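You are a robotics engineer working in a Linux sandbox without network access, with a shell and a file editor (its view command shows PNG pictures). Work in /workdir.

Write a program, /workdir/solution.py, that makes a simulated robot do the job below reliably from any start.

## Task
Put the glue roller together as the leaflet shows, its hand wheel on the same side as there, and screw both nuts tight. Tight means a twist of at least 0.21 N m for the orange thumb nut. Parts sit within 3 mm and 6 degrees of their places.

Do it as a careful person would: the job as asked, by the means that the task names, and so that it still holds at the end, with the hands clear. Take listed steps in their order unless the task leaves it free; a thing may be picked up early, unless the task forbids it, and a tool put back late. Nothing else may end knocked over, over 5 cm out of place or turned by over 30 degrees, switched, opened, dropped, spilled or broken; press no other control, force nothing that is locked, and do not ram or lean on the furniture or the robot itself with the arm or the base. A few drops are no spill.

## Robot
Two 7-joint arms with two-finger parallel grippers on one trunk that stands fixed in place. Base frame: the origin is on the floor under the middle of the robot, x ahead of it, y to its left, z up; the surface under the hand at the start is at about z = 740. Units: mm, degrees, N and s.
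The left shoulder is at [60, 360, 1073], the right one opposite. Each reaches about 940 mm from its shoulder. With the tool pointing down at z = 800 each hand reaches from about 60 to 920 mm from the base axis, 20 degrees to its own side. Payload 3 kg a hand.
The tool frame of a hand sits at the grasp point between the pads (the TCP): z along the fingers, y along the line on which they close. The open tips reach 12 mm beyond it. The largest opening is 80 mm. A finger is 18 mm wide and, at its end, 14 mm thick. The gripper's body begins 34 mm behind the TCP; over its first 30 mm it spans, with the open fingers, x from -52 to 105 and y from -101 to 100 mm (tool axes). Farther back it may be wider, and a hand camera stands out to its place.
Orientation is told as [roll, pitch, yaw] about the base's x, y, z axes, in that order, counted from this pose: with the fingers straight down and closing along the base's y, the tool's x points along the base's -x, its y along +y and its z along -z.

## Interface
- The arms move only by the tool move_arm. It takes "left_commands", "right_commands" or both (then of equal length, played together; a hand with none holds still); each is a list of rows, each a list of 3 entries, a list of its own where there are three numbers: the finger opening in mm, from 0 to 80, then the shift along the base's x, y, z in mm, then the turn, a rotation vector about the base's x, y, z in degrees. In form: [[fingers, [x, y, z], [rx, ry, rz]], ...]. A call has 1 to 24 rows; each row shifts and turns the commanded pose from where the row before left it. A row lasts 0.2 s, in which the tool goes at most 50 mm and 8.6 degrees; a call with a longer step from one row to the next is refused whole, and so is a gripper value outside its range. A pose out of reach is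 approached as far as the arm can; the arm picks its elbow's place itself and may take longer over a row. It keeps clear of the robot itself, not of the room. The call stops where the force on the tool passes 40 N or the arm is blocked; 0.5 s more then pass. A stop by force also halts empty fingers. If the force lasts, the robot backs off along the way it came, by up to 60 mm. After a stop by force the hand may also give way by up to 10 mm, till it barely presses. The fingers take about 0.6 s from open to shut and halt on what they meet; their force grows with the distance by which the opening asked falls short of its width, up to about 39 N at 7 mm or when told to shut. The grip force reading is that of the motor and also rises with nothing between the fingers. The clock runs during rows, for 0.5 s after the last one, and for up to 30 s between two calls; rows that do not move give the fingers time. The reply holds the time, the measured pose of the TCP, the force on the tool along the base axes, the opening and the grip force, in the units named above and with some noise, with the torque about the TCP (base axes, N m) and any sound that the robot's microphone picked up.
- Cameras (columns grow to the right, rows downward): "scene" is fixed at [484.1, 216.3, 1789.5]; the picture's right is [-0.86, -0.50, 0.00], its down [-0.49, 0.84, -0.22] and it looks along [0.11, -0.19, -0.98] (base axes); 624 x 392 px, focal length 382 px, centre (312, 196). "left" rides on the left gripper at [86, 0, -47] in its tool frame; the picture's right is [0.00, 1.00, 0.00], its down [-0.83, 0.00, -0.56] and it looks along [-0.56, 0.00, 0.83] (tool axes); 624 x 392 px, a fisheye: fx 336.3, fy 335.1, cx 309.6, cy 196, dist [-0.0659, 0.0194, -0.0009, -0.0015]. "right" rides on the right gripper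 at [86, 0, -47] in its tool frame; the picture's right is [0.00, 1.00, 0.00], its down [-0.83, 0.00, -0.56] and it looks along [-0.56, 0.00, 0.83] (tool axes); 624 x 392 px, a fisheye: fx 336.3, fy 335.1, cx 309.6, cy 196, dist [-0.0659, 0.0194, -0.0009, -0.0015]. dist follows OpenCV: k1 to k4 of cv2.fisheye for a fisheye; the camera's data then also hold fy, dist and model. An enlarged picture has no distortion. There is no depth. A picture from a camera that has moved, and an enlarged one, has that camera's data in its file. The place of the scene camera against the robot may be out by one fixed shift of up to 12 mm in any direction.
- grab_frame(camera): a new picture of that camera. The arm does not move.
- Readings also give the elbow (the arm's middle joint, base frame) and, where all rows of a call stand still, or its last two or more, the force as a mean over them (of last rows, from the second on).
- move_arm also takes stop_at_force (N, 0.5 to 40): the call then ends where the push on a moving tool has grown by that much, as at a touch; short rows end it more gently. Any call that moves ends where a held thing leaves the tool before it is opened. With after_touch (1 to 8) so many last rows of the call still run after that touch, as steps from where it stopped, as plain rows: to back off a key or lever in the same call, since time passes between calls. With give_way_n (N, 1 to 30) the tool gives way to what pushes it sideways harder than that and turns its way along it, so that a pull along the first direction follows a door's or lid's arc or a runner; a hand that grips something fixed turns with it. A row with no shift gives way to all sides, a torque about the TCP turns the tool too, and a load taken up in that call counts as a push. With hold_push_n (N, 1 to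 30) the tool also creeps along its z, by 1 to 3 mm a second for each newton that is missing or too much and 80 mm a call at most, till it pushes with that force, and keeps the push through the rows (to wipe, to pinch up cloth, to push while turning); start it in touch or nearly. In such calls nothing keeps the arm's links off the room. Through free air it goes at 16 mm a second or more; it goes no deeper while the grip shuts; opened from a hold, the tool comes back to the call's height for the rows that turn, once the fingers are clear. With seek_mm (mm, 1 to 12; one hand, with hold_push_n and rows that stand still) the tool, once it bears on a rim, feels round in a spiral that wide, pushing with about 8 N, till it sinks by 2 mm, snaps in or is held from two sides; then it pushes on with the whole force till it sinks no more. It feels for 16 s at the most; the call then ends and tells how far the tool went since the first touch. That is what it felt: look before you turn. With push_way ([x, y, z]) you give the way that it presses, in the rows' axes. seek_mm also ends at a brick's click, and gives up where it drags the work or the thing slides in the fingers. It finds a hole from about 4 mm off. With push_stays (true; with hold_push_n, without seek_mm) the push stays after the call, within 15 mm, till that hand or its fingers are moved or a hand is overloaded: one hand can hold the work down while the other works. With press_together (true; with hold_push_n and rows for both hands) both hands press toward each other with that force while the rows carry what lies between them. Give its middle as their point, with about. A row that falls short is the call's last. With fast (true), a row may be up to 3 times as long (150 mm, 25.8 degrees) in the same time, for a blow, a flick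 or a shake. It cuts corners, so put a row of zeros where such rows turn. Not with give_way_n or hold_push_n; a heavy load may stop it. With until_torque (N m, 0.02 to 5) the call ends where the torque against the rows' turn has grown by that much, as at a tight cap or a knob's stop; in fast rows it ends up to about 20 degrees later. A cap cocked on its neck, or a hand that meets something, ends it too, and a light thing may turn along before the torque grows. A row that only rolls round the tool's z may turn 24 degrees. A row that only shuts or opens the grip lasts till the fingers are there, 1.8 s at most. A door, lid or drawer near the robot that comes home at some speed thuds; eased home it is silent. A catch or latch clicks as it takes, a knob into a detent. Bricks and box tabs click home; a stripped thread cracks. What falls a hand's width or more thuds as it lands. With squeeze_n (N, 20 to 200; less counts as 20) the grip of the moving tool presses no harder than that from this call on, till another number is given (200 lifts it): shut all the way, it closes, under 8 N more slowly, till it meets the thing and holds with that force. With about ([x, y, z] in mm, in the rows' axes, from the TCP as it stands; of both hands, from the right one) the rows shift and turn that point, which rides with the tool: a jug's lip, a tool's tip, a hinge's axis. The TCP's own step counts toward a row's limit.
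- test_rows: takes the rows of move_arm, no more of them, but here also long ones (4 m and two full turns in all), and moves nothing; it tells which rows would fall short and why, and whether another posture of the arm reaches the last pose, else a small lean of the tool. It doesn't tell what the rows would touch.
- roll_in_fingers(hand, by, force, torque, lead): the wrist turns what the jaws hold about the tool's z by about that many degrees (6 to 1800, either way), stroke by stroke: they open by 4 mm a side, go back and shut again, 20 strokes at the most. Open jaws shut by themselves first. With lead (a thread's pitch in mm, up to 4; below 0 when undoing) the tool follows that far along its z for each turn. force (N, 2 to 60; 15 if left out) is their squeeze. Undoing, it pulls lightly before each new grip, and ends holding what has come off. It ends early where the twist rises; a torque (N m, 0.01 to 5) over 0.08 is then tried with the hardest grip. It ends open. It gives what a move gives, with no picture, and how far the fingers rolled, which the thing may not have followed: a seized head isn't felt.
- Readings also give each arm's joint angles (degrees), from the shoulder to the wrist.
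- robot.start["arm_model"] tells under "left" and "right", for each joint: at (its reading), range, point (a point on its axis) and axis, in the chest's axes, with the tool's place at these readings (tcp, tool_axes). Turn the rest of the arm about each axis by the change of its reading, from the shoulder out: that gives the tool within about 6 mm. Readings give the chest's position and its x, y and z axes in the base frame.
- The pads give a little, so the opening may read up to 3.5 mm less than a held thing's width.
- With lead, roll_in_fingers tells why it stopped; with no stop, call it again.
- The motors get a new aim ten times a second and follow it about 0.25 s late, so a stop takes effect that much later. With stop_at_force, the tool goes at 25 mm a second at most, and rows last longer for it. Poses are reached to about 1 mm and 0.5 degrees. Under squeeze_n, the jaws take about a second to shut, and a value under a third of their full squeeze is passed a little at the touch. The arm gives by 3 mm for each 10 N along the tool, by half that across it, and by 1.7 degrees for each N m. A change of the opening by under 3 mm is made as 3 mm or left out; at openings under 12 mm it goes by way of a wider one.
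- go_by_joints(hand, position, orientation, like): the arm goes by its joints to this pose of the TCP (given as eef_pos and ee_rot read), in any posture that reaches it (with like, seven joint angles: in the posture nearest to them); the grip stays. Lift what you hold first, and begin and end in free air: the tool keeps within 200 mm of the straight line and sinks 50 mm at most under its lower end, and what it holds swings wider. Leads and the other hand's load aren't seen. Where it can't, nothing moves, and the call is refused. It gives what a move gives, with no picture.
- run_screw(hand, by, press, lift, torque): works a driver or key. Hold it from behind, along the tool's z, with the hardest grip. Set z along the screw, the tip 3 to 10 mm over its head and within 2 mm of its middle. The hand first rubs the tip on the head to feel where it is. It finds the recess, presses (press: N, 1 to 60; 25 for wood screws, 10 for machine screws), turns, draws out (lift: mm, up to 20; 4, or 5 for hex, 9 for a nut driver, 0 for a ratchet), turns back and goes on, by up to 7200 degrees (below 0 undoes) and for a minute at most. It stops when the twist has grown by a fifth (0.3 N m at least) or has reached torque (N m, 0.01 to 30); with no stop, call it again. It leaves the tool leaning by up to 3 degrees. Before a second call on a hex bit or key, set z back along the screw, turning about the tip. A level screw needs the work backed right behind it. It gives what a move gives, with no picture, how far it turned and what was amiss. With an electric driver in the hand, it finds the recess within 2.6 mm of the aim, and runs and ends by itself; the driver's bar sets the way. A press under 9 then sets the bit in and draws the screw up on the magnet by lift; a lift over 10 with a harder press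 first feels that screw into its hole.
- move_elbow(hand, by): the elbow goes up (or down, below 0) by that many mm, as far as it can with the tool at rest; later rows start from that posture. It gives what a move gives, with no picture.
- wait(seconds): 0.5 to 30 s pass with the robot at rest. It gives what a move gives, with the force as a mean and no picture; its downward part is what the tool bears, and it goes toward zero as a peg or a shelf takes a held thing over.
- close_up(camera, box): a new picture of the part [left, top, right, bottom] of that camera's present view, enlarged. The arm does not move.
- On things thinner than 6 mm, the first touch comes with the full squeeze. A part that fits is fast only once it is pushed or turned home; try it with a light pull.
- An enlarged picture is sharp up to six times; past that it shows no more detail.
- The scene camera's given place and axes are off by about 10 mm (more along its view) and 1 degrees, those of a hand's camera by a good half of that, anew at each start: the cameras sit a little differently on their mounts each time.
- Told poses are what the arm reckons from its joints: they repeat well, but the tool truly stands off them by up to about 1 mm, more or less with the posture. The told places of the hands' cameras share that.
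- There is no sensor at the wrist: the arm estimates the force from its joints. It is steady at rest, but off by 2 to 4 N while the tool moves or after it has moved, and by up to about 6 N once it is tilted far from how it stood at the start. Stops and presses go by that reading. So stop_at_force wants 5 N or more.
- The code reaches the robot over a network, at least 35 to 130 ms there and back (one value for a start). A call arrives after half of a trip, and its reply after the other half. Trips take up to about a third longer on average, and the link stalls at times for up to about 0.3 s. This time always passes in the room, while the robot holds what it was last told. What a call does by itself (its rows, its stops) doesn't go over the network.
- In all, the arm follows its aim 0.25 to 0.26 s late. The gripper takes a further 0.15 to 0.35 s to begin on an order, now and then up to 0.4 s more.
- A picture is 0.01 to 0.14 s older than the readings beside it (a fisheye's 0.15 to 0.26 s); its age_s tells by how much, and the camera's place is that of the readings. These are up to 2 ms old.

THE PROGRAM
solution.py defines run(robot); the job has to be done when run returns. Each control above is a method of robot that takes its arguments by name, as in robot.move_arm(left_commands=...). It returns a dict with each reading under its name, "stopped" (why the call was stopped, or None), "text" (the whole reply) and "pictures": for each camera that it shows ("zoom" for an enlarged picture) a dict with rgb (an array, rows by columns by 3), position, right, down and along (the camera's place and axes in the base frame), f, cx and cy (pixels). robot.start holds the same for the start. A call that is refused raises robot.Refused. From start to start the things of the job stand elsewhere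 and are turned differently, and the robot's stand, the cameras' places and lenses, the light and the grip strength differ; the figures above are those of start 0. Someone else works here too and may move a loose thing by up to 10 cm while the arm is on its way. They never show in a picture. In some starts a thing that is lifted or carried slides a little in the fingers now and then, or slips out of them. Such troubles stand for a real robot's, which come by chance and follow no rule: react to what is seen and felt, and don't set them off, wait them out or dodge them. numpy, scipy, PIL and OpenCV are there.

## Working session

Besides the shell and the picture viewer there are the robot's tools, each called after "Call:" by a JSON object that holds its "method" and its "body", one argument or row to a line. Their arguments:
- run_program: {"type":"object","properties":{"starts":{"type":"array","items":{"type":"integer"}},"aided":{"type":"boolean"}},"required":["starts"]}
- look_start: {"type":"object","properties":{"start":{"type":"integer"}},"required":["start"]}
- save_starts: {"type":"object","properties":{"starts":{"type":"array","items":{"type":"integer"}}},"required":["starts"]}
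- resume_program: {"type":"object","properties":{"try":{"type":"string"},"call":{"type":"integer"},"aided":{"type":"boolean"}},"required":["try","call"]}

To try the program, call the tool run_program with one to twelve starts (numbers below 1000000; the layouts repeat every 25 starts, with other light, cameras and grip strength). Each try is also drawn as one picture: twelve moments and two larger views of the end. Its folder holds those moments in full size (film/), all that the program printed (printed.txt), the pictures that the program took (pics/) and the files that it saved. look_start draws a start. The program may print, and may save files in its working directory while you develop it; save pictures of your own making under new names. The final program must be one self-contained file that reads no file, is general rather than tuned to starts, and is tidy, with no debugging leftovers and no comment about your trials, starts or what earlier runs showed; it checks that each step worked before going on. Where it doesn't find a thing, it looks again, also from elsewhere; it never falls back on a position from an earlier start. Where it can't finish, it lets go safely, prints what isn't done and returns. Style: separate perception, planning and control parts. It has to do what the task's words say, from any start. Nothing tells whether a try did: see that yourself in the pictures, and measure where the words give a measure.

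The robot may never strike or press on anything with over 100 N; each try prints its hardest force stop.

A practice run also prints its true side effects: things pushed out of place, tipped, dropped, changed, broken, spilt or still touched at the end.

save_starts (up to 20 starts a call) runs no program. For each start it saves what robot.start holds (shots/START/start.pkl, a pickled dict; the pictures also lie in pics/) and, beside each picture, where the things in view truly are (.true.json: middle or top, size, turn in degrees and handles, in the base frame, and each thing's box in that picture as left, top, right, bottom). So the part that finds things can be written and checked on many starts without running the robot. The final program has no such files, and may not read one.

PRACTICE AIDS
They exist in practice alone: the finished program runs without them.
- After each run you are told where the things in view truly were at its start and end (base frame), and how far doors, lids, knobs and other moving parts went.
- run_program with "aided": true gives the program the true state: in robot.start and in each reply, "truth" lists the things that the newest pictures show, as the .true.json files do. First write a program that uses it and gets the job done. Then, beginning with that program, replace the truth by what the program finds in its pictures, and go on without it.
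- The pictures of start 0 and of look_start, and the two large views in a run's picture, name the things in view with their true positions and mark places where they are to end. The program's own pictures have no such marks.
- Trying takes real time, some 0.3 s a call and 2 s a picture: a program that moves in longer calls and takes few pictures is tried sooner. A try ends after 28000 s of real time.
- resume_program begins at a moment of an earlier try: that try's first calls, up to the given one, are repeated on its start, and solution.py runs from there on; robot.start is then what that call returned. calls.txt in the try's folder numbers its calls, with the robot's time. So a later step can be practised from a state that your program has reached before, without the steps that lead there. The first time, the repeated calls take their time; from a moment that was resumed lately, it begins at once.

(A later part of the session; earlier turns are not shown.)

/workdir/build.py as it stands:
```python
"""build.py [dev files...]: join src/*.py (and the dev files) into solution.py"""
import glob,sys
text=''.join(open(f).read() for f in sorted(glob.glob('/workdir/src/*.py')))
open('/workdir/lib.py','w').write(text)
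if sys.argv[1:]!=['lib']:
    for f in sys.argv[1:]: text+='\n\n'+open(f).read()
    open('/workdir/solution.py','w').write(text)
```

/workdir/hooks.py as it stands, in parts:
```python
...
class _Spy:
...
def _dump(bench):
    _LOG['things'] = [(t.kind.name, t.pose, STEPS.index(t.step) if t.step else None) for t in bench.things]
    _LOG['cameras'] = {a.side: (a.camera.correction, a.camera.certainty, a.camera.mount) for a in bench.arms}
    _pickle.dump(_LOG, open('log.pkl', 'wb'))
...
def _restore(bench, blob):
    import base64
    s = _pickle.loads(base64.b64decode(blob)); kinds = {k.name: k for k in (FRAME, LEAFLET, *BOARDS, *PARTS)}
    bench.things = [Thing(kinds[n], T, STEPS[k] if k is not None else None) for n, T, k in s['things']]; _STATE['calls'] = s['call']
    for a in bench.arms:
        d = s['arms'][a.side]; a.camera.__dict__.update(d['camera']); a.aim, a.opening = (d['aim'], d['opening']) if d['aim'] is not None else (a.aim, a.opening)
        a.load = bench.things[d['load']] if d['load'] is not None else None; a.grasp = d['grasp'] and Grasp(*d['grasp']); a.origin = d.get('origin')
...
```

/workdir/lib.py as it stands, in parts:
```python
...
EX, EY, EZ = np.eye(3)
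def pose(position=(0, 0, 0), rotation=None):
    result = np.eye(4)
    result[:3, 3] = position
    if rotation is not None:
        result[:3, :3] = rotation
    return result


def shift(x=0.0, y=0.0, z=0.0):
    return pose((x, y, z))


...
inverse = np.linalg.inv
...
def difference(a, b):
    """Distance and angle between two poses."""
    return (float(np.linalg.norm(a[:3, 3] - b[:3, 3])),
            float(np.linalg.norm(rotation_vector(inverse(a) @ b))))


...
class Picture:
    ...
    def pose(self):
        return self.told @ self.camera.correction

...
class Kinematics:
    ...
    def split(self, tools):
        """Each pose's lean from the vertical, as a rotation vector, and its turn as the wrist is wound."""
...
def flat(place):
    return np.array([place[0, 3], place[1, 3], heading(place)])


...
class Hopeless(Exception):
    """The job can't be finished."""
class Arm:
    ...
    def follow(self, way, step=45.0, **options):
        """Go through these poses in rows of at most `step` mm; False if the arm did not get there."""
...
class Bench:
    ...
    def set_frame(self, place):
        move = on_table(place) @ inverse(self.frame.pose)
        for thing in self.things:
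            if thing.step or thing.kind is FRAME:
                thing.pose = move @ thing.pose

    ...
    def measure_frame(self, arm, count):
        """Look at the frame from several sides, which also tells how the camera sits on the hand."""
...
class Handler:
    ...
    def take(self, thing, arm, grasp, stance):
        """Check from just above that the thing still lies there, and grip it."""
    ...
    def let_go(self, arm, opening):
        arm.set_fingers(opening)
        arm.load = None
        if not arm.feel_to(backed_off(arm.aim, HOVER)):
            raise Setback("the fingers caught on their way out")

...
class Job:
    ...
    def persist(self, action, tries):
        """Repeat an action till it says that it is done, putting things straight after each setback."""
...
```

```bash
cd /workdir && cat src/60_handling.py src/70_job.py
```

```text
# ======================================================================================
# Handling: taking a part, lining it up by sight, putting it in or down
# ======================================================================================
LINED_UP, LEAST_SLIP, SEATED = 0.45, 0.6, 1.7
TOUCH, SLIDING = 6.0, 14.0
THREAD_PITCH, THREAD_LENGTH = 1.0, STUD_TOP - POST_TOP - 8
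SNUG, TIGHT = 0.3, 0.24
RIDE_UP = 0.7


def press_on(thing, stance):
    """How far past its place a part is lowered, so that the place bears it before the fingers open."""
    return 0.0 if stance.fall else 1.5 + 0.3 * thing.kind.weight


class Handler:
    def __init__(self, bench):
        self.bench = bench

    def take(self, thing, arm, grasp, stance):
        """Check from just above that the thing still lies there, and grip it."""
        bench, kind, thing.pose = self.bench, thing.kind, stance.rest
        arm.set_fingers(stance.opening)
        bench.travel(arm, backed_off(stance.tool, HOVER))
        picture = arm.photograph(thing.centre, kind.shape.radius + 20)
        match = best_fit(kind, [thing.pose], [picture], ON_TABLE if kind.stands else NEARLY, bench.others(thing),
                         (1.5, 4))
        tool = stance.tool
        if match.seen > 0.2:
            if match.score < GOOD_SCORE:
                raise Setback(f"the {kind.name} is not where it was")
            place = on_table(match.pose) if kind.stands else Obstacles(bench.others(thing)).rested(kind, match.pose)
            tool, thing.pose = place @ inverse(thing.pose) @ tool, place
        arm.aim = picture.tool
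        if not (arm.feel_to(backed_off(tool, 25)) and arm.feel_to(backed_off(tool, 4)) and arm.feel_to(tool, 1.5, 7)):
            if difference(arm.tool, tool)[0] > 2.5:
                arm.feel_to(backed_off(arm.aim, HOVER))
                raise Setback(f"the fingers met something on their way to the {kind.name}")
            arm.follow([backed_off(arm.tool, 0.8)])
        arm.set_fingers(0)
        arm.load, arm.origin = thing, thing.pose
        arm.grasp = Grasp(inverse(thing.pose) @ arm.tool, max(arm.gap, 8) if grasp.rough else grasp.width)
        if not arm.holds():
            self.let_go(arm, stance.opening)
            raise Setback(f"the fingers did not close on the {kind.name}")

    def pick_up(self, thing, transfer):
        arm = transfer.arm
        self.take(thing, arm, transfer.grasp, transfer.take)
        start = arm.tool
        try:
            if not (arm.follow([shift(z=6) @ arm.aim], 2) and arm.follow([shift(z=HOVER - 6) @ arm.aim], 10)):
                raise Setback(f"the {thing.kind.name} did not come up")
            if not transfer.grasp.rough:
                self.see_load(arm, arm.photograph(apply(arm.tool, 15 * EZ), thing.kind.shape.radius + 25))
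        except Setback:
            if arm.gap > 2:
                arm.feel_to(start, 4, TOUCH)
                self.let_go(arm, min(arm.gap + 8, transfer.take.opening))
            raise

    def see_load(self, arm, picture, least_slip=0.0):
        """Note how the part sits between the pads, where it may have slid or swung."""
        thing, blockers = arm.load, self.bench.others()
        arm.check_hold()
        spread = np.r_[2.0, 2.0, 2.0, np.where(np.abs(arm.grasp.tool[:3, 1]) > 0.7, 3.0, 0.25)]
        in_hand = inverse(arm.grasp.squared().tool)
        match = best_fit(thing.kind, [picture.tool @ in_hand], [picture], spread, blockers)
        if match.score < FAIR_SCORE:
            slips = itertools.product((0, -5, 5), (0, 5, 10), (0, -10, 10, -22, 22))
            starts = [picture.tool @ shift(x, 0, z) @ turn(EY, angle) @ in_hand for x, z, angle in slips]
            match = best_fit(thing.kind, [match.pose] + starts, [picture], spread, blockers, (2.0,))
        if match.score < GOOD_SCORE:
            raise Setback(f"the {thing.kind.name} is not in the fingers as it should be")
        thing.pose = picture.tool @ inverse(arm.grasp.tool)
        if picture.apparent_move(thing.solids.corners, thing.pose, match.pose) > least_slip:
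            thing.pose, arm.grasp = match.pose, Grasp(inverse(match.pose) @ picture.tool, arm.grasp.width)

    def misfit(self, arm, wanted):
        """The move that would bring the held part to the wanted pose in the frame."""
        picture = arm.photograph(apply(arm.tool, 25 * EZ), 75)
        self.see_load(arm, picture, LEAST_SLIP)
        return self.bench.see_frame(picture, [arm.load]) @ wanted @ inverse(arm.load.pose)

    def line_up(self, arm, step):
        """Bring the held part over its seat, correcting by sight; give the stance and the way left to go."""
        bench, thing, planned = self.bench, arm.load, None
        for count in range(7):
            if planned is None or max(difference(planned.tool, arm.grasp.tool) / np.array([1.5, 3])) > 1:
                planned, stance = arm.grasp, plan_leaving(arm, arm.grasp, seat_site(step, bench.frame, bench.others()))
                if stance is None:
                    raise Setback(f"the {thing.kind.name} can't go in as it is held")
                entry = inverse(bench.frame.pose) @ shift(z=step.entry) @ stance.rest
                bench.travel(arm, raised(shift(z=step.entry) @ stance.rest @ planned.tool, arm.bodies()))
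                move = self.misfit(arm, entry)
                continue
            goal = move @ arm.aim
            if not arm.follow([shift(z=max(arm.aim[2, 3] - goal[2, 3], 0)) @ goal], 5) or not arm.feel_to(goal):
                raise Setback(f"the {thing.kind.name} met something above its place")
            move = self.misfit(arm, entry)
            corners = apply(thing.pose, thing.solids.corners)
            lower = corners[corners[:, 2] < corners[:, 2].min() + 8]
            misses = (apply(move, lower) - lower) @ bench.frame.pose[:3, :2]
            miss = max(np.abs(misses).max() / (1 + thing.kind.shape.radius // 40), 0.7 * abs(misses[:, 0].mean()))
            if miss < LINED_UP + 0.06 * count:
                return stance, thing.pose[2, 3] - (move @ thing.pose)[2, 3] + step.entry - stance.fall
        raise Setback(f"the {thing.kind.name} could not be lined up")

    def lower(self, arm, depth, beyond, force=TOUCH, aside=np.zeros(3)):
        """Sink by that much and a little more, slowly at both ends; give how much of the depth is left."""
        start, level, end = arm.aim, arm.tool[2, 3] - depth, depth + beyond
        in_slot = max(force, SLIDING) if depth > 30 else force
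        for until, step, limit in ((min(end, 7), 1.0, force), (depth - 3, 4.0, in_slot), (end, 1.0, in_slot)):
            goal = pose(aside * (until > 7) - until * EZ) @ start
            if goal[2, 3] < arm.aim[2, 3] - 0.2 and not arm.feel_to(goal, step, limit):
                break
        else:
            if not beyond and arm.tool[2, 3] > level + 1:
                arm.feel_to(shift(z=level - arm.tool[2, 3]) @ arm.aim, 1.0, force)
        return arm.tool[2, 3] - level

    def let_go(self, arm, opening):
        arm.set_fingers(opening)
        arm.load = None
        if not arm.feel_to(backed_off(arm.aim, HOVER)):
            raise Setback("the fingers caught on their way out")

    def put_in(self, arm, step):
        """Lower the held part onto its seat; where it sticks, draw it back and line it up anew."""
        thing = arm.load
        for count in range(4):
            stance, depth = self.line_up(arm, step)
            start, aside = arm.tool, (1 + count / 2) * step.aside * self.bench.frame.pose[:3, 0]
            left = self.lower(arm, depth, press_on(thing, stance), TOUCH + 1 + 2.5 * count, aside)
            if SEATED < left < 6:
                left -= arm.feel_for_seat()
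            arm.check_hold()
            if left < SEATED:
                self.let_go(arm, stance.opening)
                thing.pose = stance.rest
                return
            arm.feel_to(start, 3, 20)
        raise Setback(f"the {thing.kind.name} sticks on its way in")

    def set_on_stud(self, arm, step):
        _, depth = self.line_up(arm, step)
        if np.linalg.norm(arm.grasp.tool[:2, 3]) > 1.5:
            raise Setback("the thumb nut is not in the middle of the fingers")
        if abs(self.lower(arm, depth, 0.0) - THREAD_LENGTH + 0.5) > 1.8 or not arm.holds():
            raise Setback("the thumb nut did not come to rest on its stud")

    def screw_down(self, arm, thing, step):
        """Turn a nut that stands on its stud, between the fingers, till it is down on the bar and tight."""
        by = 450.0
        for _ in range(8):
            arm.screw(by=by, lead=THREAD_PITCH, torque=SNUG)
            arm.load = None
            height = self.centre_on_nut(arm, thing, step)
            for _ in range(2 * (height < 1.3)):
                if (twist := self.tighten(arm, thing)) > TIGHT:
                    print(f"A thumb nut is tight: it bore {twist:.2f} N m.")
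                    return self.let_go(arm, arm.opening)
            by = min(360 * max(height + 0.7, 0.5) / THREAD_PITCH, 1800)
        raise Setback("the thumb nut does not get tight")

    def tighten(self, arm, thing):
        """Turn a nut with the hardest grip till the pads, having lain flat on it, ride up its knurls.
        Give the twist that this took, or 0 if the nut turned freely all the way."""
        start, opening = arm.aim, arm.opening
        stroke = plan_stroke(arm, Obstacles(self.bench.others(thing)))
        if not (stroke and arm.follow(stroke[:1])):
            raise Setback("the hand has no room to turn the thumb nut")
        arm.set_fingers(0)
        first_gap, gaps, loaded, ridden_up = arm.gap, [], [], False
        while len(gaps) + 1 < len(stroke) and not ridden_up and arm.follow([stroke[len(gaps) + 1]]):
            gaps.append(arm.gap)
            loaded.append(arm.moment[2])
            ridden_up = min(gaps) < first_gap + 0.1 and arm.gap > min(gaps) + RIDE_UP
        arm.set_fingers(opening)
        idle = []
        for tool in stroke[:len(gaps)][:-5:-1]:
            arm.follow([tool])
            idle.append(arm.moment[2])
        arm.follow([start])
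        return np.mean(loaded[-4:]) - np.mean(idle) if ridden_up else 0.0

    def centre_on_nut(self, arm, thing, step):
        """Bring the open fingers squarely round a nut on its stud; give its height over the bar."""
        picture = arm.photograph(apply(arm.tool, 20 * EZ), 65)
        seat = self.bench.see_frame(picture) @ step.seat
        match = fit_at_seat(step, seat, [picture], self.bench.others(thing))
        if match.score < GOOD_SCORE or not sits_at(NUT, match.pose, seat):
            thing.step = None
            raise Setback("the thumb nut is not on its stud")
        thing.pose, thing.step, arm.aim = match.pose, step, picture.tool
        height = match.pose[2, 3] - seat[2, 3]
        level = align(picture.tool[:3, 2], -EZ) @ picture.tool
        arm.follow([pose(apply(seat, (0, 0, height + arm.grasp.tool[2, 3])), level[:3, :3])], 3)
        return height

    def put_down(self, arm, sites):
        """Set the held part down on the first of these sites that allows it."""
        thing = arm.load
        for site in sites:
            stance = plan_leaving(arm, arm.grasp, site)
            if stance and plan_route(arm, site.obstacles, shift(z=15) @ stance.tool):
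                break
        else:
            raise Setback(f"there is no room to put the {thing.kind.name} down")
        self.bench.travel(arm, shift(z=15) @ stance.tool)
        arm.check_hold()
        self.lower(arm, 15.0, press_on(thing, stance))
        thing.pose = stance.rest
        self.let_go(arm, stance.opening)

    def slide(self, thing, arm, grasp, stance, move):
        """Draw a part along, in a grasp or, without one, under the shut fingers."""
        if grasp:
            self.take(thing, arm, grasp, stance)
            arm.load = None
        else:
            arm.set_fingers(0)
            self.bench.travel(arm, shift(z=17) @ stance.tool)
            self.lower(arm, 15.0, 5.0)
        arm.follow([pose(move) @ arm.aim], 4, stop_at_force=20)
        thing.pose = pose(move) @ thing.pose
        self.let_go(arm, stance.opening)

    def drag(self, arm, grasp, stance, poses):
        frame = self.bench.frame
        self.take(frame, arm, grasp, stance)
        arm.load, start = None, arm.aim
        way = [pose(start[:3, 3] - (poses[0] @ grasp.tool)[:3, 3]) @ place @ grasp.tool for place in poses[1:]]
        arm.follow(way, 5.0, stop_at_force=32)
        self.bench.set_frame(arm.tool @ inverse(arm.grasp.tool))
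        self.let_go(arm, stance.opening)
        self.bench.measure_frame(arm, 3)


# ======================================================================================
# The job
# ======================================================================================
class Job:
    def __init__(self, robot):
        self.bench = Bench(robot)
        self.handler = Handler(self.bench)
        self.handled, self.tried = None, []
        self.steps_left = list(STEPS)

    def do(self):
        self.persist(self.bench.survey, 3)
        self.persist(self.bring_frame_near, 8)
        for step in STEPS:
            self.persist(partial(self.advance, step), 10)
            self.steps_left.remove(step)

    def withdraw(self):
        """Set down whatever is held, and take the hands away."""
        for action in (self.free_hands, *(partial(self.bench.park, arm) for arm in self.bench.arms)):
            try:
                action()
            except Setback as setback:
                print(f"Setback: {setback}.")

    def persist(self, action, tries):
        """Repeat an action till it says that it is done, putting things straight after each setback."""
        self.tried, upset = [], False
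        for _ in range(tries):
            try:
                if upset:
                    self.recover()
                upset = False
                if action():
                    return
            except Setback as setback:
                print(f"Setback: {setback}.")
                upset = True
        raise Hopeless("too many tries")

    def recover(self):
        self.free_hands()
        self.bench.forget(self.handled)
        self.handled = None
        for arm in self.bench.arms:
            self.bench.park(arm)
        if self.bench.all_of(FRAME):
            self.bench.check_frame()

    def free_hands(self):
        bench = self.bench
        for arm in bench.arms:
            arm.settle()
            if arm.load and arm.gap > 2:
                self.handler.put_down(arm, refuges(arm, bench.others()))
            elif arm.load:
                arm.load.pose, arm.load = arm.tool, None

    def arm_for(self, *kinds):
        things = self.bench.all_of(*kinds) or [self.bench.frame]
        return self.bench.nearest_arm(np.mean([thing.centre for thing in things], 0))

    def bring_frame_near(self):
        """Give the frame one pull toward the robot; True once no pull helps any more."""
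        bench = self.bench
        pull = Dragging(bench.frame, bench.others(bench.frame), self.arm_for(NUT, BAR, CAP),
                        self.arm_for(STEEL, RUBBER)).plan()
        if pull:
            self.handler.drag(*pull)
        return pull is None

    def advance(self, step):
        """Take a part to its seat or, where that can't be done in one go, to a better place; True once it is in."""
        bench, handler, things = self.bench, self.handler, self.bench.parts_for(step)
        if things[0].step:
            return step.kind is not NUT or self.finish_nut(things[0])
        grasps = wary_of(self.tried, step.kind, grasps_of(step.kind))
        plans = {thing: plan_transfer(bench.arms, grasps, lying_site(thing, bench.others(thing)),
                                      seat_site(step, bench.frame, bench.others(thing))) for thing in things}
        thing = self.handled = min(plans, key=lambda thing: plans[thing].cost if plans[thing] else np.inf)
        if plans[thing] is None:
            self.restage(thing, step)
            return False
        arm = plans[thing].arm
        self.tried.append(plans[thing].grasp)
        handler.pick_up(thing, plans[thing])
        if step.kind is NUT:
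            handler.set_on_stud(arm, step)
            handler.screw_down(arm, thing, step)
            return True
        handler.put_in(arm, step)
        if bench.inspect(arm, thing, step) <= GOOD_SCORE:
            raise Setback(f"the {step.kind.name} is not to be seen at its seat")
        return thing.step is step

    def finish_nut(self, thing):
        """Go back to a nut that is on its thread but not yet tight."""
        site = lying_site(thing, self.bench.others(thing))
        site.most_lean = 4.0
        plan = plan_transfer(self.bench.arms, grasps_of(NUT), site, site)
        if plan is None:
            raise Setback("the thumb nut is out of reach")
        self.handler.take(thing, plan.arm, plan.grasp, plan.take)
        plan.arm.load = None
        self.handler.screw_down(plan.arm, thing, thing.step)
        return True

    def restage(self, thing, step):
        bench, handler, others = self.bench, self.handler, self.bench.others(thing)
        if plan := plan_restaging(bench.arms, thing, others, bench.frame.pose @ step.seat, self.tried):
            transfer, site = plan
            self.tried.append(transfer.grasp)
            handler.pick_up(thing, transfer)
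            handler.put_down(transfer.arm, [site])
        elif plan := plan_sliding(bench.arms, thing, others, self.tried):
            arm, grasp, stance, move = plan
            self.tried += [grasp] if grasp else []
            handler.slide(thing, arm, grasp, stance, move)
        else:
            raise Setback(f"there is no way to take the {thing.kind.name}")
        bench.forget(thing)


def run(robot):
    job = Job(robot)
    try:
        job.do()
    except Exception as reason:
        print(f"Giving up: {reason}.")
    job.withdraw()
    if job.steps_left:
        print("Not done: " + ", ".join(step.kind.name for step in job.steps_left) + ".")
    else:
        print("The glue roller is put together and both nuts are tight.")
```

```bash
cd /workdir && python3 build.py lib && cat drops.py | head -80 && cat hooks.py && cat res.py && cat ex_job.py && cat summ.py
```

```text
"""drops.py RUN.. : offline planning for parts dropped in random poses"""
from offline import *
import collections
def COM(kind): return np.array({FEED_TABLE:(-4.6,0,6),NUT:(0,0,10.3),TROUGH:(0,0,9)}.get(kind,kind.shape.centre),float)
def topple(kind,T):
    if kind.rolls: return T
    P=kind.shape.solids.corners-COM(kind);c=apply(T,COM(kind));floor=apply(T,kind.shape.solids.corners)[:,2].min();R=pose(rotation=T[:3,:3])
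    for step in (2,0.5,0.1):
      for _ in range(200):
        opts=[R]+[turn((np.cos(a),np.sin(a),0),step)@R for a in np.arange(16)*np.pi/8]
        k=int(np.argmin([-(P@o[2,:3]).min() for o in opts]))
        if k==0: break
        R=opts[k]
    return shift(c[0],c[1],floor-(P@R[2,:3]).min())@R@pose(-COM(kind))
def stable(kind):
    S=kind.shape.solids;h=ConvexHull(S.corners);com=COM(kind)
    out={}
    for eq in np.unique(h.equations.round(3),axis=0):
        n=eq[:3];d=S.corners@n+eq[3];P=S.corners[np.abs(d)<0.12];R=align(n,-EZ);Q=apply(R,P)[:,:2];c=apply(R,com)[:2]
        if len(Q)<3: continue
        m=cv2.pointPolygonTest(cv2.convexHull(Q.astype(np.float32)),tuple(map(float,c)),True)
        if m>(0.8 if kind is NUT else 2.5):
            key=max(tuple(np.round(t[:3,:3]@n*3)) for t in kind.twins) if kind is not NUT else round(n[2]*3)
            out.setdefault(key,R)
    return list(out.values())
def solve(b,t,step):
    log=[]
    for leg in range(8):
        p=plan_transfer(b.arms,grasps_of(step.kind),lying_site(t,b.others(t)),seat_site(step,b.frame,b.others(t)))
        if p: return True,log
        p=plan_restaging(b.arms,t,b.others(t),b.frame.pose@step.seat,[])
        if not p:
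            p=plan_sliding(b.arms,t,b.others(t),[])
            if not p: return False,log
            t.pose=pose(p[3])@t.pose;log.append(f'{"tow%.0f:"%p[1].tool[0,3] if p[1] else "rake"}{np.linalg.norm(p[3]):.0f}/{angle_between(p[2].tool[:3,2],-EZ):.0f}');continue
        p=p[0];t.pose=topple(t.kind,p.leave.rest);log.append(('r' if p.grasp.rough else '')+f'{angle_between(p.leave.rest[:3,2],EZ):.0f}')
    return False,log
if __name__=='__main__':
    rng=np.random.default_rng(int(sys.argv[1]));res=collections.defaultdict(list)
    only=[int(a) for a in sys.argv[3:]]
    print({k.name:len(grasps_of(k)) for k in KINDS.values() if k.grips})
    for run in ('027_start0','027_start2','027_start4'):
        r=Run(run)
        for k in only or (0,2,3,5,6,8,10,12,13):
            step=STEPS[k];kind=step.kind
            st=r.log['states'][f'step{k-1}' if k else 'dragged']
            for R in ([np.eye(4)] if kind.rolls else stable(kind)):
              for rep in range(int(sys.argv[2])):
                b=Bench(Fake(r.start));b.things=[Thing(KINDS[n],T,STEPS[j] if j is not None else None) for n,T,j in st['things']]
                t=[t for t in b.all_of(kind) if not t.step][0];a=t.centre;O=Obstacles(b.others(t));rel=Relief(b.others(t))
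                for _ in range(300):
                    s=rng.random()**2;xy=(a*s+(1-s)*b.frame.centre)[:2]+rng.normal(0,35,2)
                    T=turn(EZ,rng.random()*360)@R@pose(-kind.shape.centre);lev=rel.heights[rel.cells(xy[None])][0]
                    if not 0<=lev<11: continue
                    T=shift(*xy,TABLE_TOP+lev-apply(T,kind.shape.solids.corners)[:,2].min())@T
                    if O.room(kind.shape.solids,shift(z=1)@T,1)>0.8: break
                else: continue
                t.pose=T;t0=time.time();ok,log=solve(b,t,step)
                res[kind.name,tuple((R[2,:3]).round(1)+0)].append((('ok' if ok else 'NO')+(str(len(log)) if ok and 'r' not in ''.join(log) else '('+','.join(log)+')')+(f'@{apply(inverse(b.frame.pose),t.centre)[:2].round().astype(int)}' if not ok else ''))+(f't{time.time()-t0:.0f}' if time.time()-t0>15 else ''))
    for k,v in res.items(): print(k[0],np.array(k[1]),' '.join(v))
# ---- development hooks (never in the final file)
import pickle as _pickle, time as _time, sys as _sys, traceback as _tb
np.set_printoptions(precision=1, suppress=True, linewidth=200)
_LOG = dict(pictures=[], events=[], truth={})
_T0 = _time.time()
if __name__ != 'lib': _sys.stdout = open('log.txt', 'w', buffering=1)
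_STATE = dict(calls=0, time=0.0)
def _show(T): return f'{T[:3,3]} {Rotation.from_matrix(T[:3,:3]).as_euler("xyz",degrees=True)}'
class _Spy:
    def __init__(s, robot):
        s._r = robot; s.start = robot.start; s.Refused = robot.Refused; s._note(robot.start)
        s.start = dict(s.start); s.start['pictures'] = dict(s.start.get('pictures') or {})
        for side in ('left', 'right'): s.start['pictures'].setdefault(side, dict(f=1, cx=0, cy=0, position=[0, 0, 0], right=[1, 0, 0], down=[0, 1, 0], along=[0, 0, 1]))
    def _note(s, r):
        for t in r.get('truth', []) or []:
            _LOG['truth'][(t['name'], tuple(t['centre']))] = (_STATE['calls'], t)
    def __getattr__(s, n):
        f = getattr(s._r, n)
        def g(**k):
            r = f(**k); _STATE['calls'] += 1; _STATE['time'] = r.get('time', _STATE['time']); s._note(r)
            if n == 'go_by_joints': _say('UNWIND')
            if r.get('stopped'): _say('STOPPED', n, r['stopped'][:150].replace('the force on the tool changed by as much as was asked; the commanded pose now lies on the row', 'touch|').split('|')[0])
            for l in r['text'].split('\n'):
                if n == 'move_elbow' or 'joints allow' in l or not l.strip() or l[:30] in (r.get('stopped') or ''): continue
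                if ': ' not in l[:26] and n != 'close_up' or 'sound' in l or 'reach' in l: _say('   TEXT', l[:400])
            return r
        return g
_photograph = Arm.photograph
def _photo(self, point, radius):
    p = _photograph(self, point, radius); p.number = len(_LOG['pictures'])
    _LOG['pictures'].append(dict(call=_STATE['calls'], side=self.side, told=p.told, tool=p.tool, gap=self.gap, focal=p.focal, middle=p.middle,
        point=np.array(point), radius=radius, correction=self.camera.correction.copy(), certainty=self.camera.certainty.copy(), aim=self.aim, read=self.tool, mount=self.camera.mount, cast=self.camera.cast))
    return p
Arm.photograph = _photo
_fit, _search, _calibrate = fit, search, calibrate
_DEPTH = [0]
def _record(what, kind, m, pictures, **k):
    _LOG['events'].append(dict(what=what, kind=kind.name, pose=m.pose.copy(), score=m.score, seen=m.seen, tint=m.tint, pictures=[p.number for p in pictures], **k))
    _say(f'  {what} {kind.name} p{[p.number for p in pictures]} {m.score:.2f} seen {m.seen:.2f} tint {m.tint:.2f} {_show(m.pose)}', k.get('note', ''))
def fit(kind, start, pictures, *a, **k):
    m = _fit(kind, start, pictures, *a, **k)
    if not _DEPTH[0]:
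        d = inverse(start) @ m.pose
        _record('fit', kind, m, pictures, start=start.copy(), note=f'moved {d[:3,3]} {rotation_vector(d)}')
    return m
def search(kind, seeds, pictures, *a, **k):
    _DEPTH[0] += 1
    try: m = _search(kind, seeds, pictures, *a, **k)
    finally: _DEPTH[0] -= 1
    _record('search', kind, m, pictures, seeds=np.array(seeds))
    return m
_best_fit = best_fit
def best_fit(kind, starts, pictures, *a, **k):
    _DEPTH[0] += 1
    try: m = _best_fit(kind, starts, pictures, *a, **k)
    finally: _DEPTH[0] -= 1
    d = inverse(starts[0]) @ m.pose
    _record('best', kind, m, pictures, start=starts[0].copy(), note=f'n{len(starts)} moved {d[:3,3]} {rotation_vector(d)}')
    return m
def calibrate(pictures, *a):
    m = _calibrate(pictures, *a); c = pictures[0].camera; sd = np.sqrt(np.diag(np.linalg.inv(c.certainty)))
    _say('calibrated', c.correction[:3, 3], rotation_vector(c.correction), 'sd', sd[:3], np.degrees(sd[3:]), 'cast', 100 * c.cast)
    return m
_patches_in = Bench.patches_in
def _pi(self, tiles):
    r = _patches_in(self, tiles); pictures = [t.pictures[0] for t in tiles]
    _LOG['events'].append(dict(what='patches', pictures=[p.number for p in pictures], things=[(t.kind.name, t.pose.copy()) for t in self.others()]))
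    _say('patches', ' | '.join(f'{p.colour} {p.centre[0]:.0f},{p.centre[1]:.0f} a{p.area:.0f}' for p in r))
    return r
Bench.patches_in = _pi
def _dump(bench):
    _LOG['things'] = [(t.kind.name, t.pose, STEPS.index(t.step) if t.step else None) for t in bench.things]
    _LOG['cameras'] = {a.side: (a.camera.correction, a.camera.certainty, a.camera.mount) for a in bench.arms}
    _pickle.dump(_LOG, open('log.pkl', 'wb'))
_STATES = {}
def _state(bench, name):
    _STATES[name] = dict(call=_STATE['calls'], things=[(t.kind.name, t.pose.copy(), STEPS.index(t.step) if t.step else None) for t in bench.things],
        arms={a.side: dict(camera=dict(a.camera.__dict__), aim=a.aim, opening=a.opening, load=bench.things.index(a.load) if a.load else None,
              grasp=a.grasp and (a.grasp.tool, a.grasp.width), origin=a.origin) for a in bench.arms})
    _LOG['states'] = _STATES; _LOG.setdefault('first', _STATES[name]['things']); _say('STATE', name, 'rss', __import__('resource').getrusage(0).ru_maxrss // 1024); _dump(bench)
def _restore(bench, blob):
    import base64
    s = _pickle.loads(base64.b64decode(blob)); kinds = {k.name: k for k in (FRAME, LEAFLET, *BOARDS, *PARTS)}
    bench.things = [Thing(kinds[n], T, STEPS[k] if k is not None else None) for n, T, k in s['things']]; _STATE['calls'] = s['call']
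    for a in bench.arms:
        d = s['arms'][a.side]; a.camera.__dict__.update(d['camera']); a.aim, a.opening = (d['aim'], d['opening']) if d['aim'] is not None else (a.aim, a.opening)
        a.load = bench.things[d['load']] if d['load'] is not None else None; a.grasp = d['grasp'] and Grasp(*d['grasp']); a.origin = d.get('origin')
def _wrap(cls, name, before=None, after=None):
    f = getattr(cls, name)
    def g(*a, **k):
        if before: _say(name, before(*a, **k))
        r = f(*a, **k)
        try:
            if after: _say(name, '->', after(r, *a, **k))
        except Exception as e: _say('hook', name, e)
        return r
    setattr(cls, name, g)
def _lean(T): return f'{angle_between(T[:3,2],-EZ):.0f}'
_wrap(Handler, 'take', lambda s, t, arm, g, st: f'{t.kind.name} {t.centre} {arm.side} w{g.width:.0f} tcp{g.tool[:3,3]} lean {_lean(st.tool)} open {st.opening:.0f} cost {g.cost:.1f}+{st.cost:.1f}',
      lambda r, s, t, arm, g, st: f'gap {arm.gap} F{arm.force} M{arm.moment} tcp{arm.grasp.tool[:3,3]}')
_wrap(Handler, 'pick_up', None, lambda r, s, t, p: f'gap {p.arm.gap} F{p.arm.force} M{p.arm.moment} tcp{p.arm.grasp.tool[:3,3]} {rotation_vector(p.arm.grasp.tool @ DOWN)} x{t.pose[:3,0]}')
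_wrap(Handler, 'line_up', None, lambda r, s, arm, step: f'{step.kind.name} lean {_lean(r[0].tool)} fall {r[0].fall:.1f} open {r[0].opening:.0f} cost {r[0].cost:.1f} depth {r[1]:.1f}')
_wrap(Handler, 'put_down', lambda s, arm, st: arm.load.kind.name, lambda r, s, arm, st: f'{arm.tool[:3,3]}')
_wrap(Handler, 'misfit', None, lambda m, s, arm, *a: f'{apply(m, arm.load.centre) - arm.load.centre} {rotation_vector(m)}')
_wrap(Handler, 'lower', None, lambda r, s, arm, d, *a: f'{d:.1f} left {r:.1f} F{arm.force}')
_wrap(Handler, 'drag', lambda s, arm, g, st, poses: f'{flat(poses[0])} to {flat(poses[-1])}', lambda r, s, *a: f'{flat(s.bench.frame.pose)}')
_wrap(Handler, 'slide', lambda s, t, arm, g, st, move: f'{t.kind.name} {t.centre} {move} lean {_lean(st.tool)} {"tow" if g else "rake"}')
_wrap(Handler, 'tighten', None, lambda r, *a: f'{r:.2f}')
_wrap(Handler, 'centre_on_nut', None, lambda r, *a: f'{r:.1f}')
_wrap(Arm, 'screw', None, lambda r, s, **k: f"{k['by']:.0f} {k['torque']} " + ' '.join(l for l in s.report.split('\n') if l.startswith(('fingers rolled', 'strokes'))) + f' F{s.force}')
_wrap(Bench, 'inspect', None, lambda r, s, arm, t, step: f'{t.kind.name} {t.step is step} {r:.2f}')
_wrap(Arm, 'feel_for_seat', None, lambda r, s: f'{r:.1f} {s.stopped[:90]}')
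_send = Arm._send
def _snd(self, rows, **o):
    r = _send(self, rows, **o)
    with open('moves.txt', 'a') as f:
        print(_STATE['calls'], self.side[0], len(rows), np.sum([x[1] for x in rows], 0).round(1), np.sum([x[2] for x in rows], 0).round(1), 'open', round(rows[-1][0]), o, '| at', self.tool[:3, 3], 'lag', (self.tool[:3, 3] - self.aim[:3, 3]).round(1),
              rotation_vector(self.tool @ inverse(self.aim)).round(1), 'F', self.force, 'M', self.moment, self.moment[2], 'gap', self.gap, 'q', self.joints.round().astype(int), (self.stopped or '')[:20], file=f)
    return r
Arm._send = _snd
"""res.py RUN STATE files...: build with that state embedded. STATE 'end:CALL[:k]' takes the last dump, with step k done"""
import sys,pickle,base64,glob,subprocess
d=(glob.glob(f'/workdir/runs/{sys.argv[1]}') or sorted(glob.glob(f'/workdir/runs/{sys.argv[1]}*')))[-1];log=pickle.load(open(d+'/log.pkl','rb'))
if sys.argv[2].startswith('end'):
    from lib import *
    a=sys.argv[2].split(':');s=list(log['states'].values())[-1];s['call']=int(a[1]);T=s['things']=list(log['things'])
    for v in s['arms'].values(): v['aim']=None
    for k in map(int,a[2:]):
        seat=[t[1] for t in T if t[0]=='frame'][0]@STEPS[k].seat
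        i=min((i for i,t in enumerate(T) if t[0]==STEPS[k].kind.name),key=lambda i:difference(T[i][1],seat)[0]);T[i]=(T[i][0],seat,k)
else: s=log['states'][sys.argv[2]]
open('/workdir/tmp/blob.py','w').write(f'_BLOB = {base64.b64encode(pickle.dumps(s))!r}\n')
subprocess.run(['python3','build.py','hooks.py','tmp/blob.py']+sys.argv[3:]);print(d,'call',s['call'])
def run(robot):
    job = Job(_Spy(robot)); bench = job.bench
    try:
        if '_BLOB' in globals(): _restore(bench, _BLOB)
        else: job.persist(bench.survey, 3)
        _state(bench, 'surveyed')
        if not any(t.step for t in bench.things): job.persist(job.bring_frame_near, 8)
        _state(bench, 'dragged')
        for k, step in enumerate(STEPS):
            if not any(t.step is step for t in bench.things):
                job.persist(partial(job.advance, step), 10 if '_BLOB' not in globals() else 6)
                _state(bench, f'step{k}')
            job.steps_left.remove(step)
    except Exception:
        _tb.print_exc(file=_sys.stdout, limit=-3)
    try: job.withdraw()
    except Exception: _tb.print_exc(file=_sys.stdout, limit=-3)
    _dump(bench)
    _say('left', len(job.steps_left))
"""summ.py RUN : short account of each try of a run"""
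import sys,glob,re
for d in sorted(glob.glob(f'/workdir/runs/{sys.argv[1]}*'),key=lambda d:int(d.split('start')[-1])):
    L=open(d+'/log.txt').read().split('\n');out=[];n=0;low={};last='';step='survey'
    for l in L:
        m=re.match(r'\[(\d+) (\d+)s r(\d+)\] +(.*)',l);t=m.group(4) if m else l.strip()
        if m: call,real=m.group(1),m.group(3)
        if t.startswith('STATE'): step=t[6:]
        if t.startswith('take ') and '->' not in t: last=t.split(' [')[0][5:]
        if t.startswith('misfit'): n+=1
        if t.startswith('line_up'):
            if n>4: out.append(f'{call}:lineup{n}({last})')
            n=0
        if b:=re.match(r'best (.*?) p\[(\d+)\] ([\d.]+)',t):
            if float(b.group(3))<0.55: low.setdefault(b.group(1),[]).append(f'p{b.group(2)}:{b.group(3)}')
        if b:=re.match(r'lower -> ([\d.]+) left ([-\d.]+)',t):
            if float(b.group(2))>1.7 and last!='thumb nut': out.append(f'{call}:stuck {last} {b.group(2)}/{b.group(1)}')
        if t.startswith('put_down') and '->' not in t: out.append(f'{call}:down({last})')
        if t.startswith('drag ->'): out.append('drag')
        if t.startswith('inspect') and 'False' in t: out.append(f'{call}:UNSEATED {last}')
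        if t.startswith('tighten'): out.append('T'+t[11:])
        if t.startswith('feel_for_seat'): out.append(f'{call}:seek {t[17:21]}')
        if t.startswith('TRUTH') and out and ':SAB' in ''.join(out[-2:]): out.append('@'+t.split('in frame ')[1].split(' [')[0])
        if t.startswith('SAB'): out.append(f'{call}:{t}')
        if t.startswith('slide'): out.append(t.split()[-1])
        if t.startswith('UNWIND'): out.append('unwind')
        if t.startswith('Setback'): out.append(f'{call}:!{t[9:]}')
        if 'Error' in t or 'Hopeless:' in t: out.append('!!'+t)
        if t.startswith('TEXT') or t.startswith('STOPPED') and 'touch' not in t and 'twist' not in t: out.append(f'{call}:{t[:110]}')
        if re.match(r'left \d',t): out.append(t)
    print(d.split('/')[-1],f'calls {call} real {real}',step,'|',' ; '.join(out),'| low',' '.join(f"{k} {','.join(v[:4])}" for k,v in low.items()))
```

```bash
cd /workdir && sed -n 165,182p runs/038_start216/calls.txt | cut -c1-260; grep -n "^17[2-7] \|^24[2-5] " runs/038_start216/moves.txt | cut -c1-400 | head -20
```

```text
165 253.0 s move_arm
166 258.4 s move_arm
167 259.3 s move_arm
168 260.7 s move_arm
169 261.8 s wait
170 261.8 s close_up
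171 263.4 s move_arm
172 264.9 s move_arm
173 266.1 s move_arm
174 267.2 s move_arm
175 269.2 s move_arm
176 270.3 s move_arm
177 272.7 s move_arm
178 274.7 s move_arm
179 275.7 s wait
180 275.9 s close_up
181 281.5 s move_arm
182 282.6 s move_elbow
48:172 r 5 [  0.   0. -21.] [ 0. -0. -0.] open 30 {'stop_at_force': 12.0} | at [746.8 -86.3 852.4] lag [-0.8 -0.2  0.3] [-0.1 -0.1 -0.2] F [ 1.5  0.3 -0.3] M [ 0.1  0.3 -0.1] -0.05 gap 29.7 q [23 49 -1 77  1 54 42] 
49:173 r 3 [ 0.  0. -4.] [-0. -0. -0.] open 30 {'stop_at_force': 7.0} | at [746.9 -86.1 848.3] lag [-0.7  0.   0.2] [-0.1 -0.1 -0.2] F [0.8 1.1 0.1] M [-0.   0.1 -0. ] -0.04 gap 29.7 q [23 49 -1 77  1 54 42] 
50:174 r 1 [0 0 0] [0 0 0] open 0 {} | at [747.2 -86.2 848.2] lag [-0.4 -0.1  0.1] [0.  0.4 0.2] F [0.4 0.9 0.5] M [ 0.1 -0.  -0.2] -0.24 gap 11.9 q [23 50 -1 77  1 54 41] 
51:175 r 6 [-13.5  15.6   0. ] [ 0.  -0.  -4.6] open 0 {'stop_at_force': 32} | at [736.5 -78.7 848.3] lag [ 2.4 -8.2  0.2] [-0.1  0.   0.3] F [ 3.2 -2.6  1.2] M [ 0.2  0.2 -0.3] -0.29 gap 11.9 q [24 48 -2 80  2 53 46] stopped in row 6 (ri
52:176 r 1 [0 0 0] [0 0 0] open 30 {} | at [736.5 -78.7 848.3] lag [0. 0. 0.] [ 0. -0. -0.] F [ 3.4 -1.3  1.1] M [ 0.3  0.2 -0.3] -0.26 gap 29.7 q [24 48 -2 80  2 53 46] 
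53:177 r 9 [ 0.   0.1 40. ] [ 0. -0. -0.] open 30 {'stop_at_force': 12.0} | at [736.5 -78.2 887.9] lag [ 0.   0.4 -0.4] [ 0. -0. -0.] F [ 1.7 -0.5 -0.4] M [ 0.1 -0.  -0.3] -0.31 gap 29.7 q [24 44 -2 79  2 56 46] 
90:242 l 3 [ 0.  0. -4.] [-0.  0. -0.] open 30 {'stop_at_force': 7.0} | at [782.8  35.5 847.9] lag [-0.2  0.2 -0.4] [ 0.1  0.  -0.4] F [-1.4  1.   0.6] M [-0.1 -0.2  0.1] 0.06 gap 29.7 q [ 16  54  11  75  -7  38 -14] 
91:243 l 1 [0 0 0] [0 0 0] open 0 {} | at [782.9  35.7 848. ] lag [-0.1  0.4 -0.3] [ 0.1  0.1 -0.1] F [-0.6  0.8  0.4] M [-0.1 -0.1  0.2] 0.21 gap 11.9 q [ 16  54  11  75  -7  38 -14] 
92:244 l 24 [-81.1  14.2   0. ] [-0. -0. 19.] open 0 {'stop_at_force': 32} | at [753.2  46.7 847.9] lag [130.  -15.2  -0.4] [  0.   -0.  -32.2] F [-7.7  2.8  2.7] M [0.3 0.1 0.3] 0.29 gap 11.9 q [18 47  8 86 -6 32 -4] stopped in row 11 (l
93:245 l 1 [0 0 0] [0 0 0] open 30 {} | at [753.2  46.8 847.8] lag [ 0.   0.1 -0.1] [0.1 0.1 0.1] F [-0.3 -0.3  0.1] M [ 0.1 -0.2  0.1] 0.09 gap 29.7 q [18 47  8 86 -6 32 -4] 
```

```bash
cd /workdir && cat > tmp/ex_drag.py <<'EOF'
_LIFT = 0.0
def _drag(self, arm, grasp, stance, poses):
    frame = self.bench.frame
    self.take(frame, arm, grasp, stance)
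    arm.load, start = None, arm.aim
    way = [pose(start[:3, 3] + _LIFT * EZ - (poses[0] @ grasp.tool)[:3, 3]) @ place @ grasp.tool for place in poses]
    for w in way:
        ok = arm.follow([w], 5.0, stop_at_force=32)
        _say('drag step', ok, arm.tool[:3, 3], 'F', arm.force, 'M', arm.moment, arm.stopped)
        if not ok: break
    arm.follow([shift(z=start[2, 3] - arm.aim[2, 3]) @ arm.aim], 1)
    self.bench.set_frame(arm.tool @ inverse(arm.grasp.tool))
    self.let_go(arm, stance.opening)
    self.bench.measure_frame(arm, 3)
    _say('now', flat(self.bench.frame.pose), 'wanted', flat(poses[-1]))
Handler.drag = _drag
def run(robot):
    job = Job(_Spy(robot)); bench = job.bench
    _restore(bench, _BLOB)
    job.persist(job.bring_frame_near, 8)
    _dump(bench)
EOF
./py res.py 038_start216 surveyed tmp/ex_drag.py; grep -n "drag\|STOPPED" runs/038_start216/log.txt | head -20 | cut -c1-260
```

```text
/workdir/runs/038_start216 call 164
53:[164 249s r231] drag [ 791.4  -25.5 -110.2] to [ 782.4  -13.5 -114.7]
57:[175 269s r246] STOPPED move_arm stopped in row 6 (right hand): the force on the tool passed its limit at 40 N (the readings are from after the stop); the commanded pose is now the me
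63:[187 288s r260] drag -> [ 785.3  -22.  -114.7]
64:[187 288s r261] drag [ 785.3  -22.  -114.7] to [ 756.9  -38.1 -124. ]
73:[209 323s r283] drag -> [ 760.9  -38.  -124.7]
74:[209 323s r285] drag [ 760.9  -38.  -124.7] to [ 751.9  -27.7 -129.8]
83:[232 359s r304] drag -> [ 754.5  -33.8 -129.8]
84:[232 359s r306] drag [ 754.5  -33.8 -129.8] to [647.2  -9.  -89.1]
88:[244 385s r317] STOPPED move_arm stopped in row 11 (left hand): touch
94:[257 409s r331] drag -> [ 735.9  -26.5 -121.1]
95:[257 409s r333] drag [ 735.9  -26.5 -121.1] to [657.6  -5.8 -89.6]
104:[280 449s r356] drag -> [665.2  -2.3 -88.3]
105:[280 449s r357] STATE dragged rss 296
118:[302 490s r384] STOPPED move_arm stopped in row 8 (left hand): touch
181:[425 694s r542] STOPPED move_arm stopped in row 7 (left hand): touch
182:[426 695s r544] STOPPED move_arm stopped in row 4 (left hand): touch
193:[449 738s r575] STOPPED move_arm stopped in row 16 (right hand): the held thing left the tool; the commanded pose is now the measured one
```

Call:
{"method": "resume_program", "body": {
  "try": "038_start216",
  "call": 164
}}

```text
start 216: the program ran to its end; ended at 437 s after 122 calls; force stops 0; side effects: none; picture: runs/043_start216/film.png
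truly, at the start (base frame, mm): glue roller frame middle [774.0, -20.0, 804.0], turned -110.0 degrees; glue trough middle [567.0, 293.0, 762.0], turned 118.0 degrees; steel glue roller middle [798.0, 247.0, 778.0], turned -90.0 degrees; rubber pressure roller middle [710.0, 260.0, 772.0], turned -90.0 degrees; bronze bottom bearing middle [700.0, -228.0, 757.0], turned -87.0 degrees; tall nylon bearing middle [835.0, -187.0, 769.0], turned -129.0 degrees; blue cap bearing middle [796.0, -321.0, 757.0], turned -90.0 degrees; bridge bar middle [543.0, -312.0, 744.0], turned 60.0 degrees; bronze bottom bearing middle [854.0, -318.0, 753.0], turned 144.0 degrees; tall nylon bearing middle [829.0, -255.0, 769.0], turned -24.0 degrees; blue cap bearing middle [624.0, -342.0, 757.0], turned -147.0 degrees; bridge bar middle [713.0, -383.0, 752.0], turned -90.0 degrees; feed table middle [570.0, -194.0, 759.0], turned -41.0 degrees; orange thumb nut middle [643.0, -413.0, 756.0], turned 118.0 degrees; orange thumb nut middle [862.0, -374.0, 748.0], turned 52.0 degrees; roller board middle [708.0, 250.0, 761.0], turned -90.0 degrees
truly, at the end (base frame, mm): glue roller frame middle [648.0, -8.0, 804.0], turned -82.0 degrees; glue trough middle [567.0, 293.0, 762.0], turned 118.0 degrees; steel glue roller middle [798.0, 247.0, 778.0], turned -90.0 degrees; rubber pressure roller middle [710.0, 260.0, 772.0], turned -90.0 degrees; bronze bottom bearing middle [700.0, -228.0, 757.0], turned -87.0 degrees; tall nylon bearing middle [835.0, -187.0, 769.0], turned -129.0 degrees; blue cap bearing middle [796.0, -321.0, 757.0], turned -90.0 degrees; bridge bar middle [543.0, -312.0, 744.0], turned 60.0 degrees; bronze bottom bearing middle [854.0, -318.0, 753.0], turned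 144.0 degrees; tall nylon bearing middle [829.0, -255.0, 769.0], turned -24.0 degrees; blue cap bearing middle [624.0, -342.0, 757.0], turned -147.0 degrees; bridge bar middle [713.0, -383.0, 752.0], turned -90.0 degrees; feed table middle [570.0, -194.0, 759.0], turned -41.0 degrees; orange thumb nut middle [643.0, -413.0, 756.0], turned 118.0 degrees; orange thumb nut middle [862.0, -374.0, 748.0], turned 52.0 degrees; bearing board middle [708.0, -290.0, 744.0], turned -90.0 degrees
```

```bash
cd /workdir && grep "drag\|STOPPED\|now\|take ->" runs/043_start216/log.txt | cut -c1-200
```

```text
[174 267s r157] take -> gap 11.9 F[1.3 1.1 0.6] M[-0.2  0.2  0. ] tcp[ 72.6 -20.5 107.2]
[175 268s r158] drag step True [747.5 -86.4 847.2] F [1.3 1.1 0.6] M [-0.2  0.3  0. ] None
[176 269s r159] drag step True [741.7 -83.  847.2] F [ 3.5 -9.   0. ] M [ 0.5  0.2 -0. ] None
[177 270s r161] drag step True [734.9 -77.4 847.3] F [ -2.9 -12.4   0.2] M [ 0.3 -0.1 -0.4] None
[190 291s r178] now [ 784.2  -20.8 -115.4] wanted [ 782.4  -13.5 -114.7]
[199 305s r189] take -> gap 11.9 F[0.6 1.8 1. ] M[ 0.1  0.1 -0.1] tcp[ 72.2 -20.7 107.7]
[200 306s r189] drag step True [734.6 -76.9 847.7] F [0.6 2.  1.1] M [ 0.   0.  -0.1] None
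[201 307s r190] drag step True [728.1 -78.3 848. ] F [12.   5.9  0.5] M [ 0.1  0.6 -0.3] None
[202 308s r192] drag step True [718.6 -79.8 847.9] F [12.9  2.9 -2.9] M [ 0.1  0.4 -0.8] None
[203 309s r193] drag step True [709.5 -81.9 848.2] F [10.3  3.3 -1.9] M [ 0.   0.3 -0.2] None
[204 310s r195] drag step True [701.  -83.9 848.1] F [14.   4.5  0.1] M [ 0.   0.3 -0.3] None
[217 329s r211] now [ 759.2  -37.  -125.1] wanted [ 755.6  -36.9 -124.6]
[229 352s r229] take -> gap 11.9 F[0.3 2.2 0.2] M[-0.1  0.1  0.1] tcp[-72.  -22.6 108.1]
[230 353s r230] drag step True [782.   34.3 848.1] F [-0.2  1.4  0.4] M [-0.   0.2  0.3] None
[231 354s r232] drag step True [775.9  39.  848.1] F [11.   2.4  0.9] M [0.2 0.3 0.1] None
[232 355s r233] drag step True [766.2  42.4 848.1] F [10.7  5.  -0.7] M [-0.1 -0.2  0.1] None
[233 356s r234] drag step True [756.   44.8 848.1] F [11.6  5.2  0.9] M [0.1 0.2 0.2] None
[234 357s r236] drag step True [746.2  46.5 848.1] F [10.7  6.2 -0.4] M [-0.1 -0.3  0.4] None
[235 359s r237] drag step True [735.9  48.2 848.3] F [10.   7.4 -1. ] M [-0.1 -0.2  0.4] None
[236 360s r239] drag step True [725.8  50.1 848.4] F [ 8.2  8.  -0.6] M [-0.1  0.1  0.5] None
[237 361s r240] drag step True [716.3  51.  848.2] F [9.1 5.2 1.1] M [0.1 0.2 0.3] None
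[238 362s r242] drag step True [706.1  52.7 848.2] F [10.2  5.8 -0.8] M [ 0.1 -0.2  0.3] None
[239 363s r243] drag step True [696.   54.2 848.4] F [11.   6.1  1.1] M [-0.1 -0.2  0.5] None
[240 364s r244] drag step True [685.9  55.9 848. ] F [11.   6.6 -1.3] M [0.  0.1 0.6] None
[241 365s r245] drag step True [676.6  57.5 848.1] F [11.5  6.  -0.4] M [ 0.1 -0.2  0.8] None
[242 366s r246] drag step True [666.6  58.8 848.3] F [10.5  7.8 -0.7] M [-0.   0.   0.4] None
[243 367s r247] drag step True [657.   60.3 848.1] F [12.1  7.3  0.2] M [0.1 0.1 0.6] None
[244 368s r248] drag step True [647.1  61.3 848. ] F [10.2  6.1  1. ] M [0.2 0.1 0.6] None
[258 390s r266] now [674.2  -9.3 -87.5] wanted [666.8 -13.9 -88.9]
[270 415s r283] take -> gap 11.9 F[1.  1.4 2.3] M[ 0.1  0.  -0.1] tcp[-72.4 -20.4 108.5]
[271 416s r284] drag step True [651.1  61.9 848.5] F [0.1 0.6 4.5] M [ 0.1  0.2 -0. ] None
[272 417s r286] drag step True [643.9  62.4 848.3] F [10.6  0.9  1.5] M [ 0.1  0.2 -0.3] None
[273 418s r287] drag step True [636.2  63.4 848.2] F [10.6 -0.3  1.1] M [ 0.3 -0.  -0.2] None
[286 437s r303] now [666.1  -5.4 -82.5] wanted [661.6  -3.5 -82.1]
```

```bash
cd /workdir && ls runs/038_start216 | head; cat runs/038_start216/printed.txt | head; grep -h "passed its limit" runs/03[678]*/log.txt | cut -c1-200
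```

```text
calls.txt
film
film.png
log.pkl
log.txt
moves.txt
pics
printed.txt
rss.txt
solution.py
[260 428s r426] STOPPED move_arm stopped in row 4 (left hand): the force on the tool passed its limit at 40 N (the readings are from after the stop); the commanded pose is now the mea
[200 342s r505] STOPPED move_arm stopped in row 20 (right hand): the force on the tool passed its limit at 40 N (the readings are from after the stop); the commanded pose is now the m
[175 269s r246] STOPPED move_arm stopped in row 6 (right hand): the force on the tool passed its limit at 40 N (the readings are from after the stop); the commanded pose is now the me
[286 454s r385] STOPPED move_arm stopped in row 1 (right hand): the force on the tool passed its limit at 40 N (the readings are from after the stop); the commanded pose is now the me
```

```bash
cd /workdir && cat > tmp/ex_drag.py <<'EOF'
_old_drag = Handler.drag
def _drag(self, arm, grasp, stance, poses):
    if len(poses) < 9: return _old_drag(self, arm, grasp, stance, poses)
    frame = self.bench.frame
    self.take(frame, arm, grasp, stance)
    arm.load, start = None, arm.aim
    for lift in (0, 2.5, 0, 2.5, 5):
        way = [pose(start[:3, 3] + lift * EZ - (poses[0] @ grasp.tool)[:3, 3]) @ place @ grasp.tool for place in poses]
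        arm.follow(way[:1], 1)
        stops, forces = [], []
        for rep in range(12):
            for w in (way[1:], way[-2::-1]):
                while not arm.follow(w, 5.0, stop_at_force=32):
                    stops.append(arm.stopped[:70].split(':')[1][-22:])
                    k = np.argmin([difference(x, arm.tool)[0] for x in w]); w = w[k:]
                    if len(stops) > 30: raise Hopeless('stops')
                forces.append(np.r_[arm.force, arm.gap])
        _say('lift', lift, 'stops', len(stops), stops, np.array(forces)[::2].mean(0), np.array(forces)[1::2].mean(0), arm.tool[:3, 3])
    arm.follow([shift(z=start[2, 3] - arm.aim[2, 3]) @ arm.aim], 1)
    self.bench.set_frame(arm.tool @ inverse(arm.grasp.tool))
    self.let_go(arm, stance.opening)
    self.bench.measure_frame(arm, 3)
    raise Hopeless('done')
Handler.drag = _drag
def run(robot):
    job = Job(_Spy(robot)); bench = job.bench
    _restore(bench, _BLOB)
    try: job.persist(job.bring_frame_near, 8)
    except Hopeless as e: _say(e)
    _dump(bench)
EOF
./py res.py 038_start216 surveyed tmp/ex_drag.py
```

```text
/workdir/runs/038_start216 call 164
```

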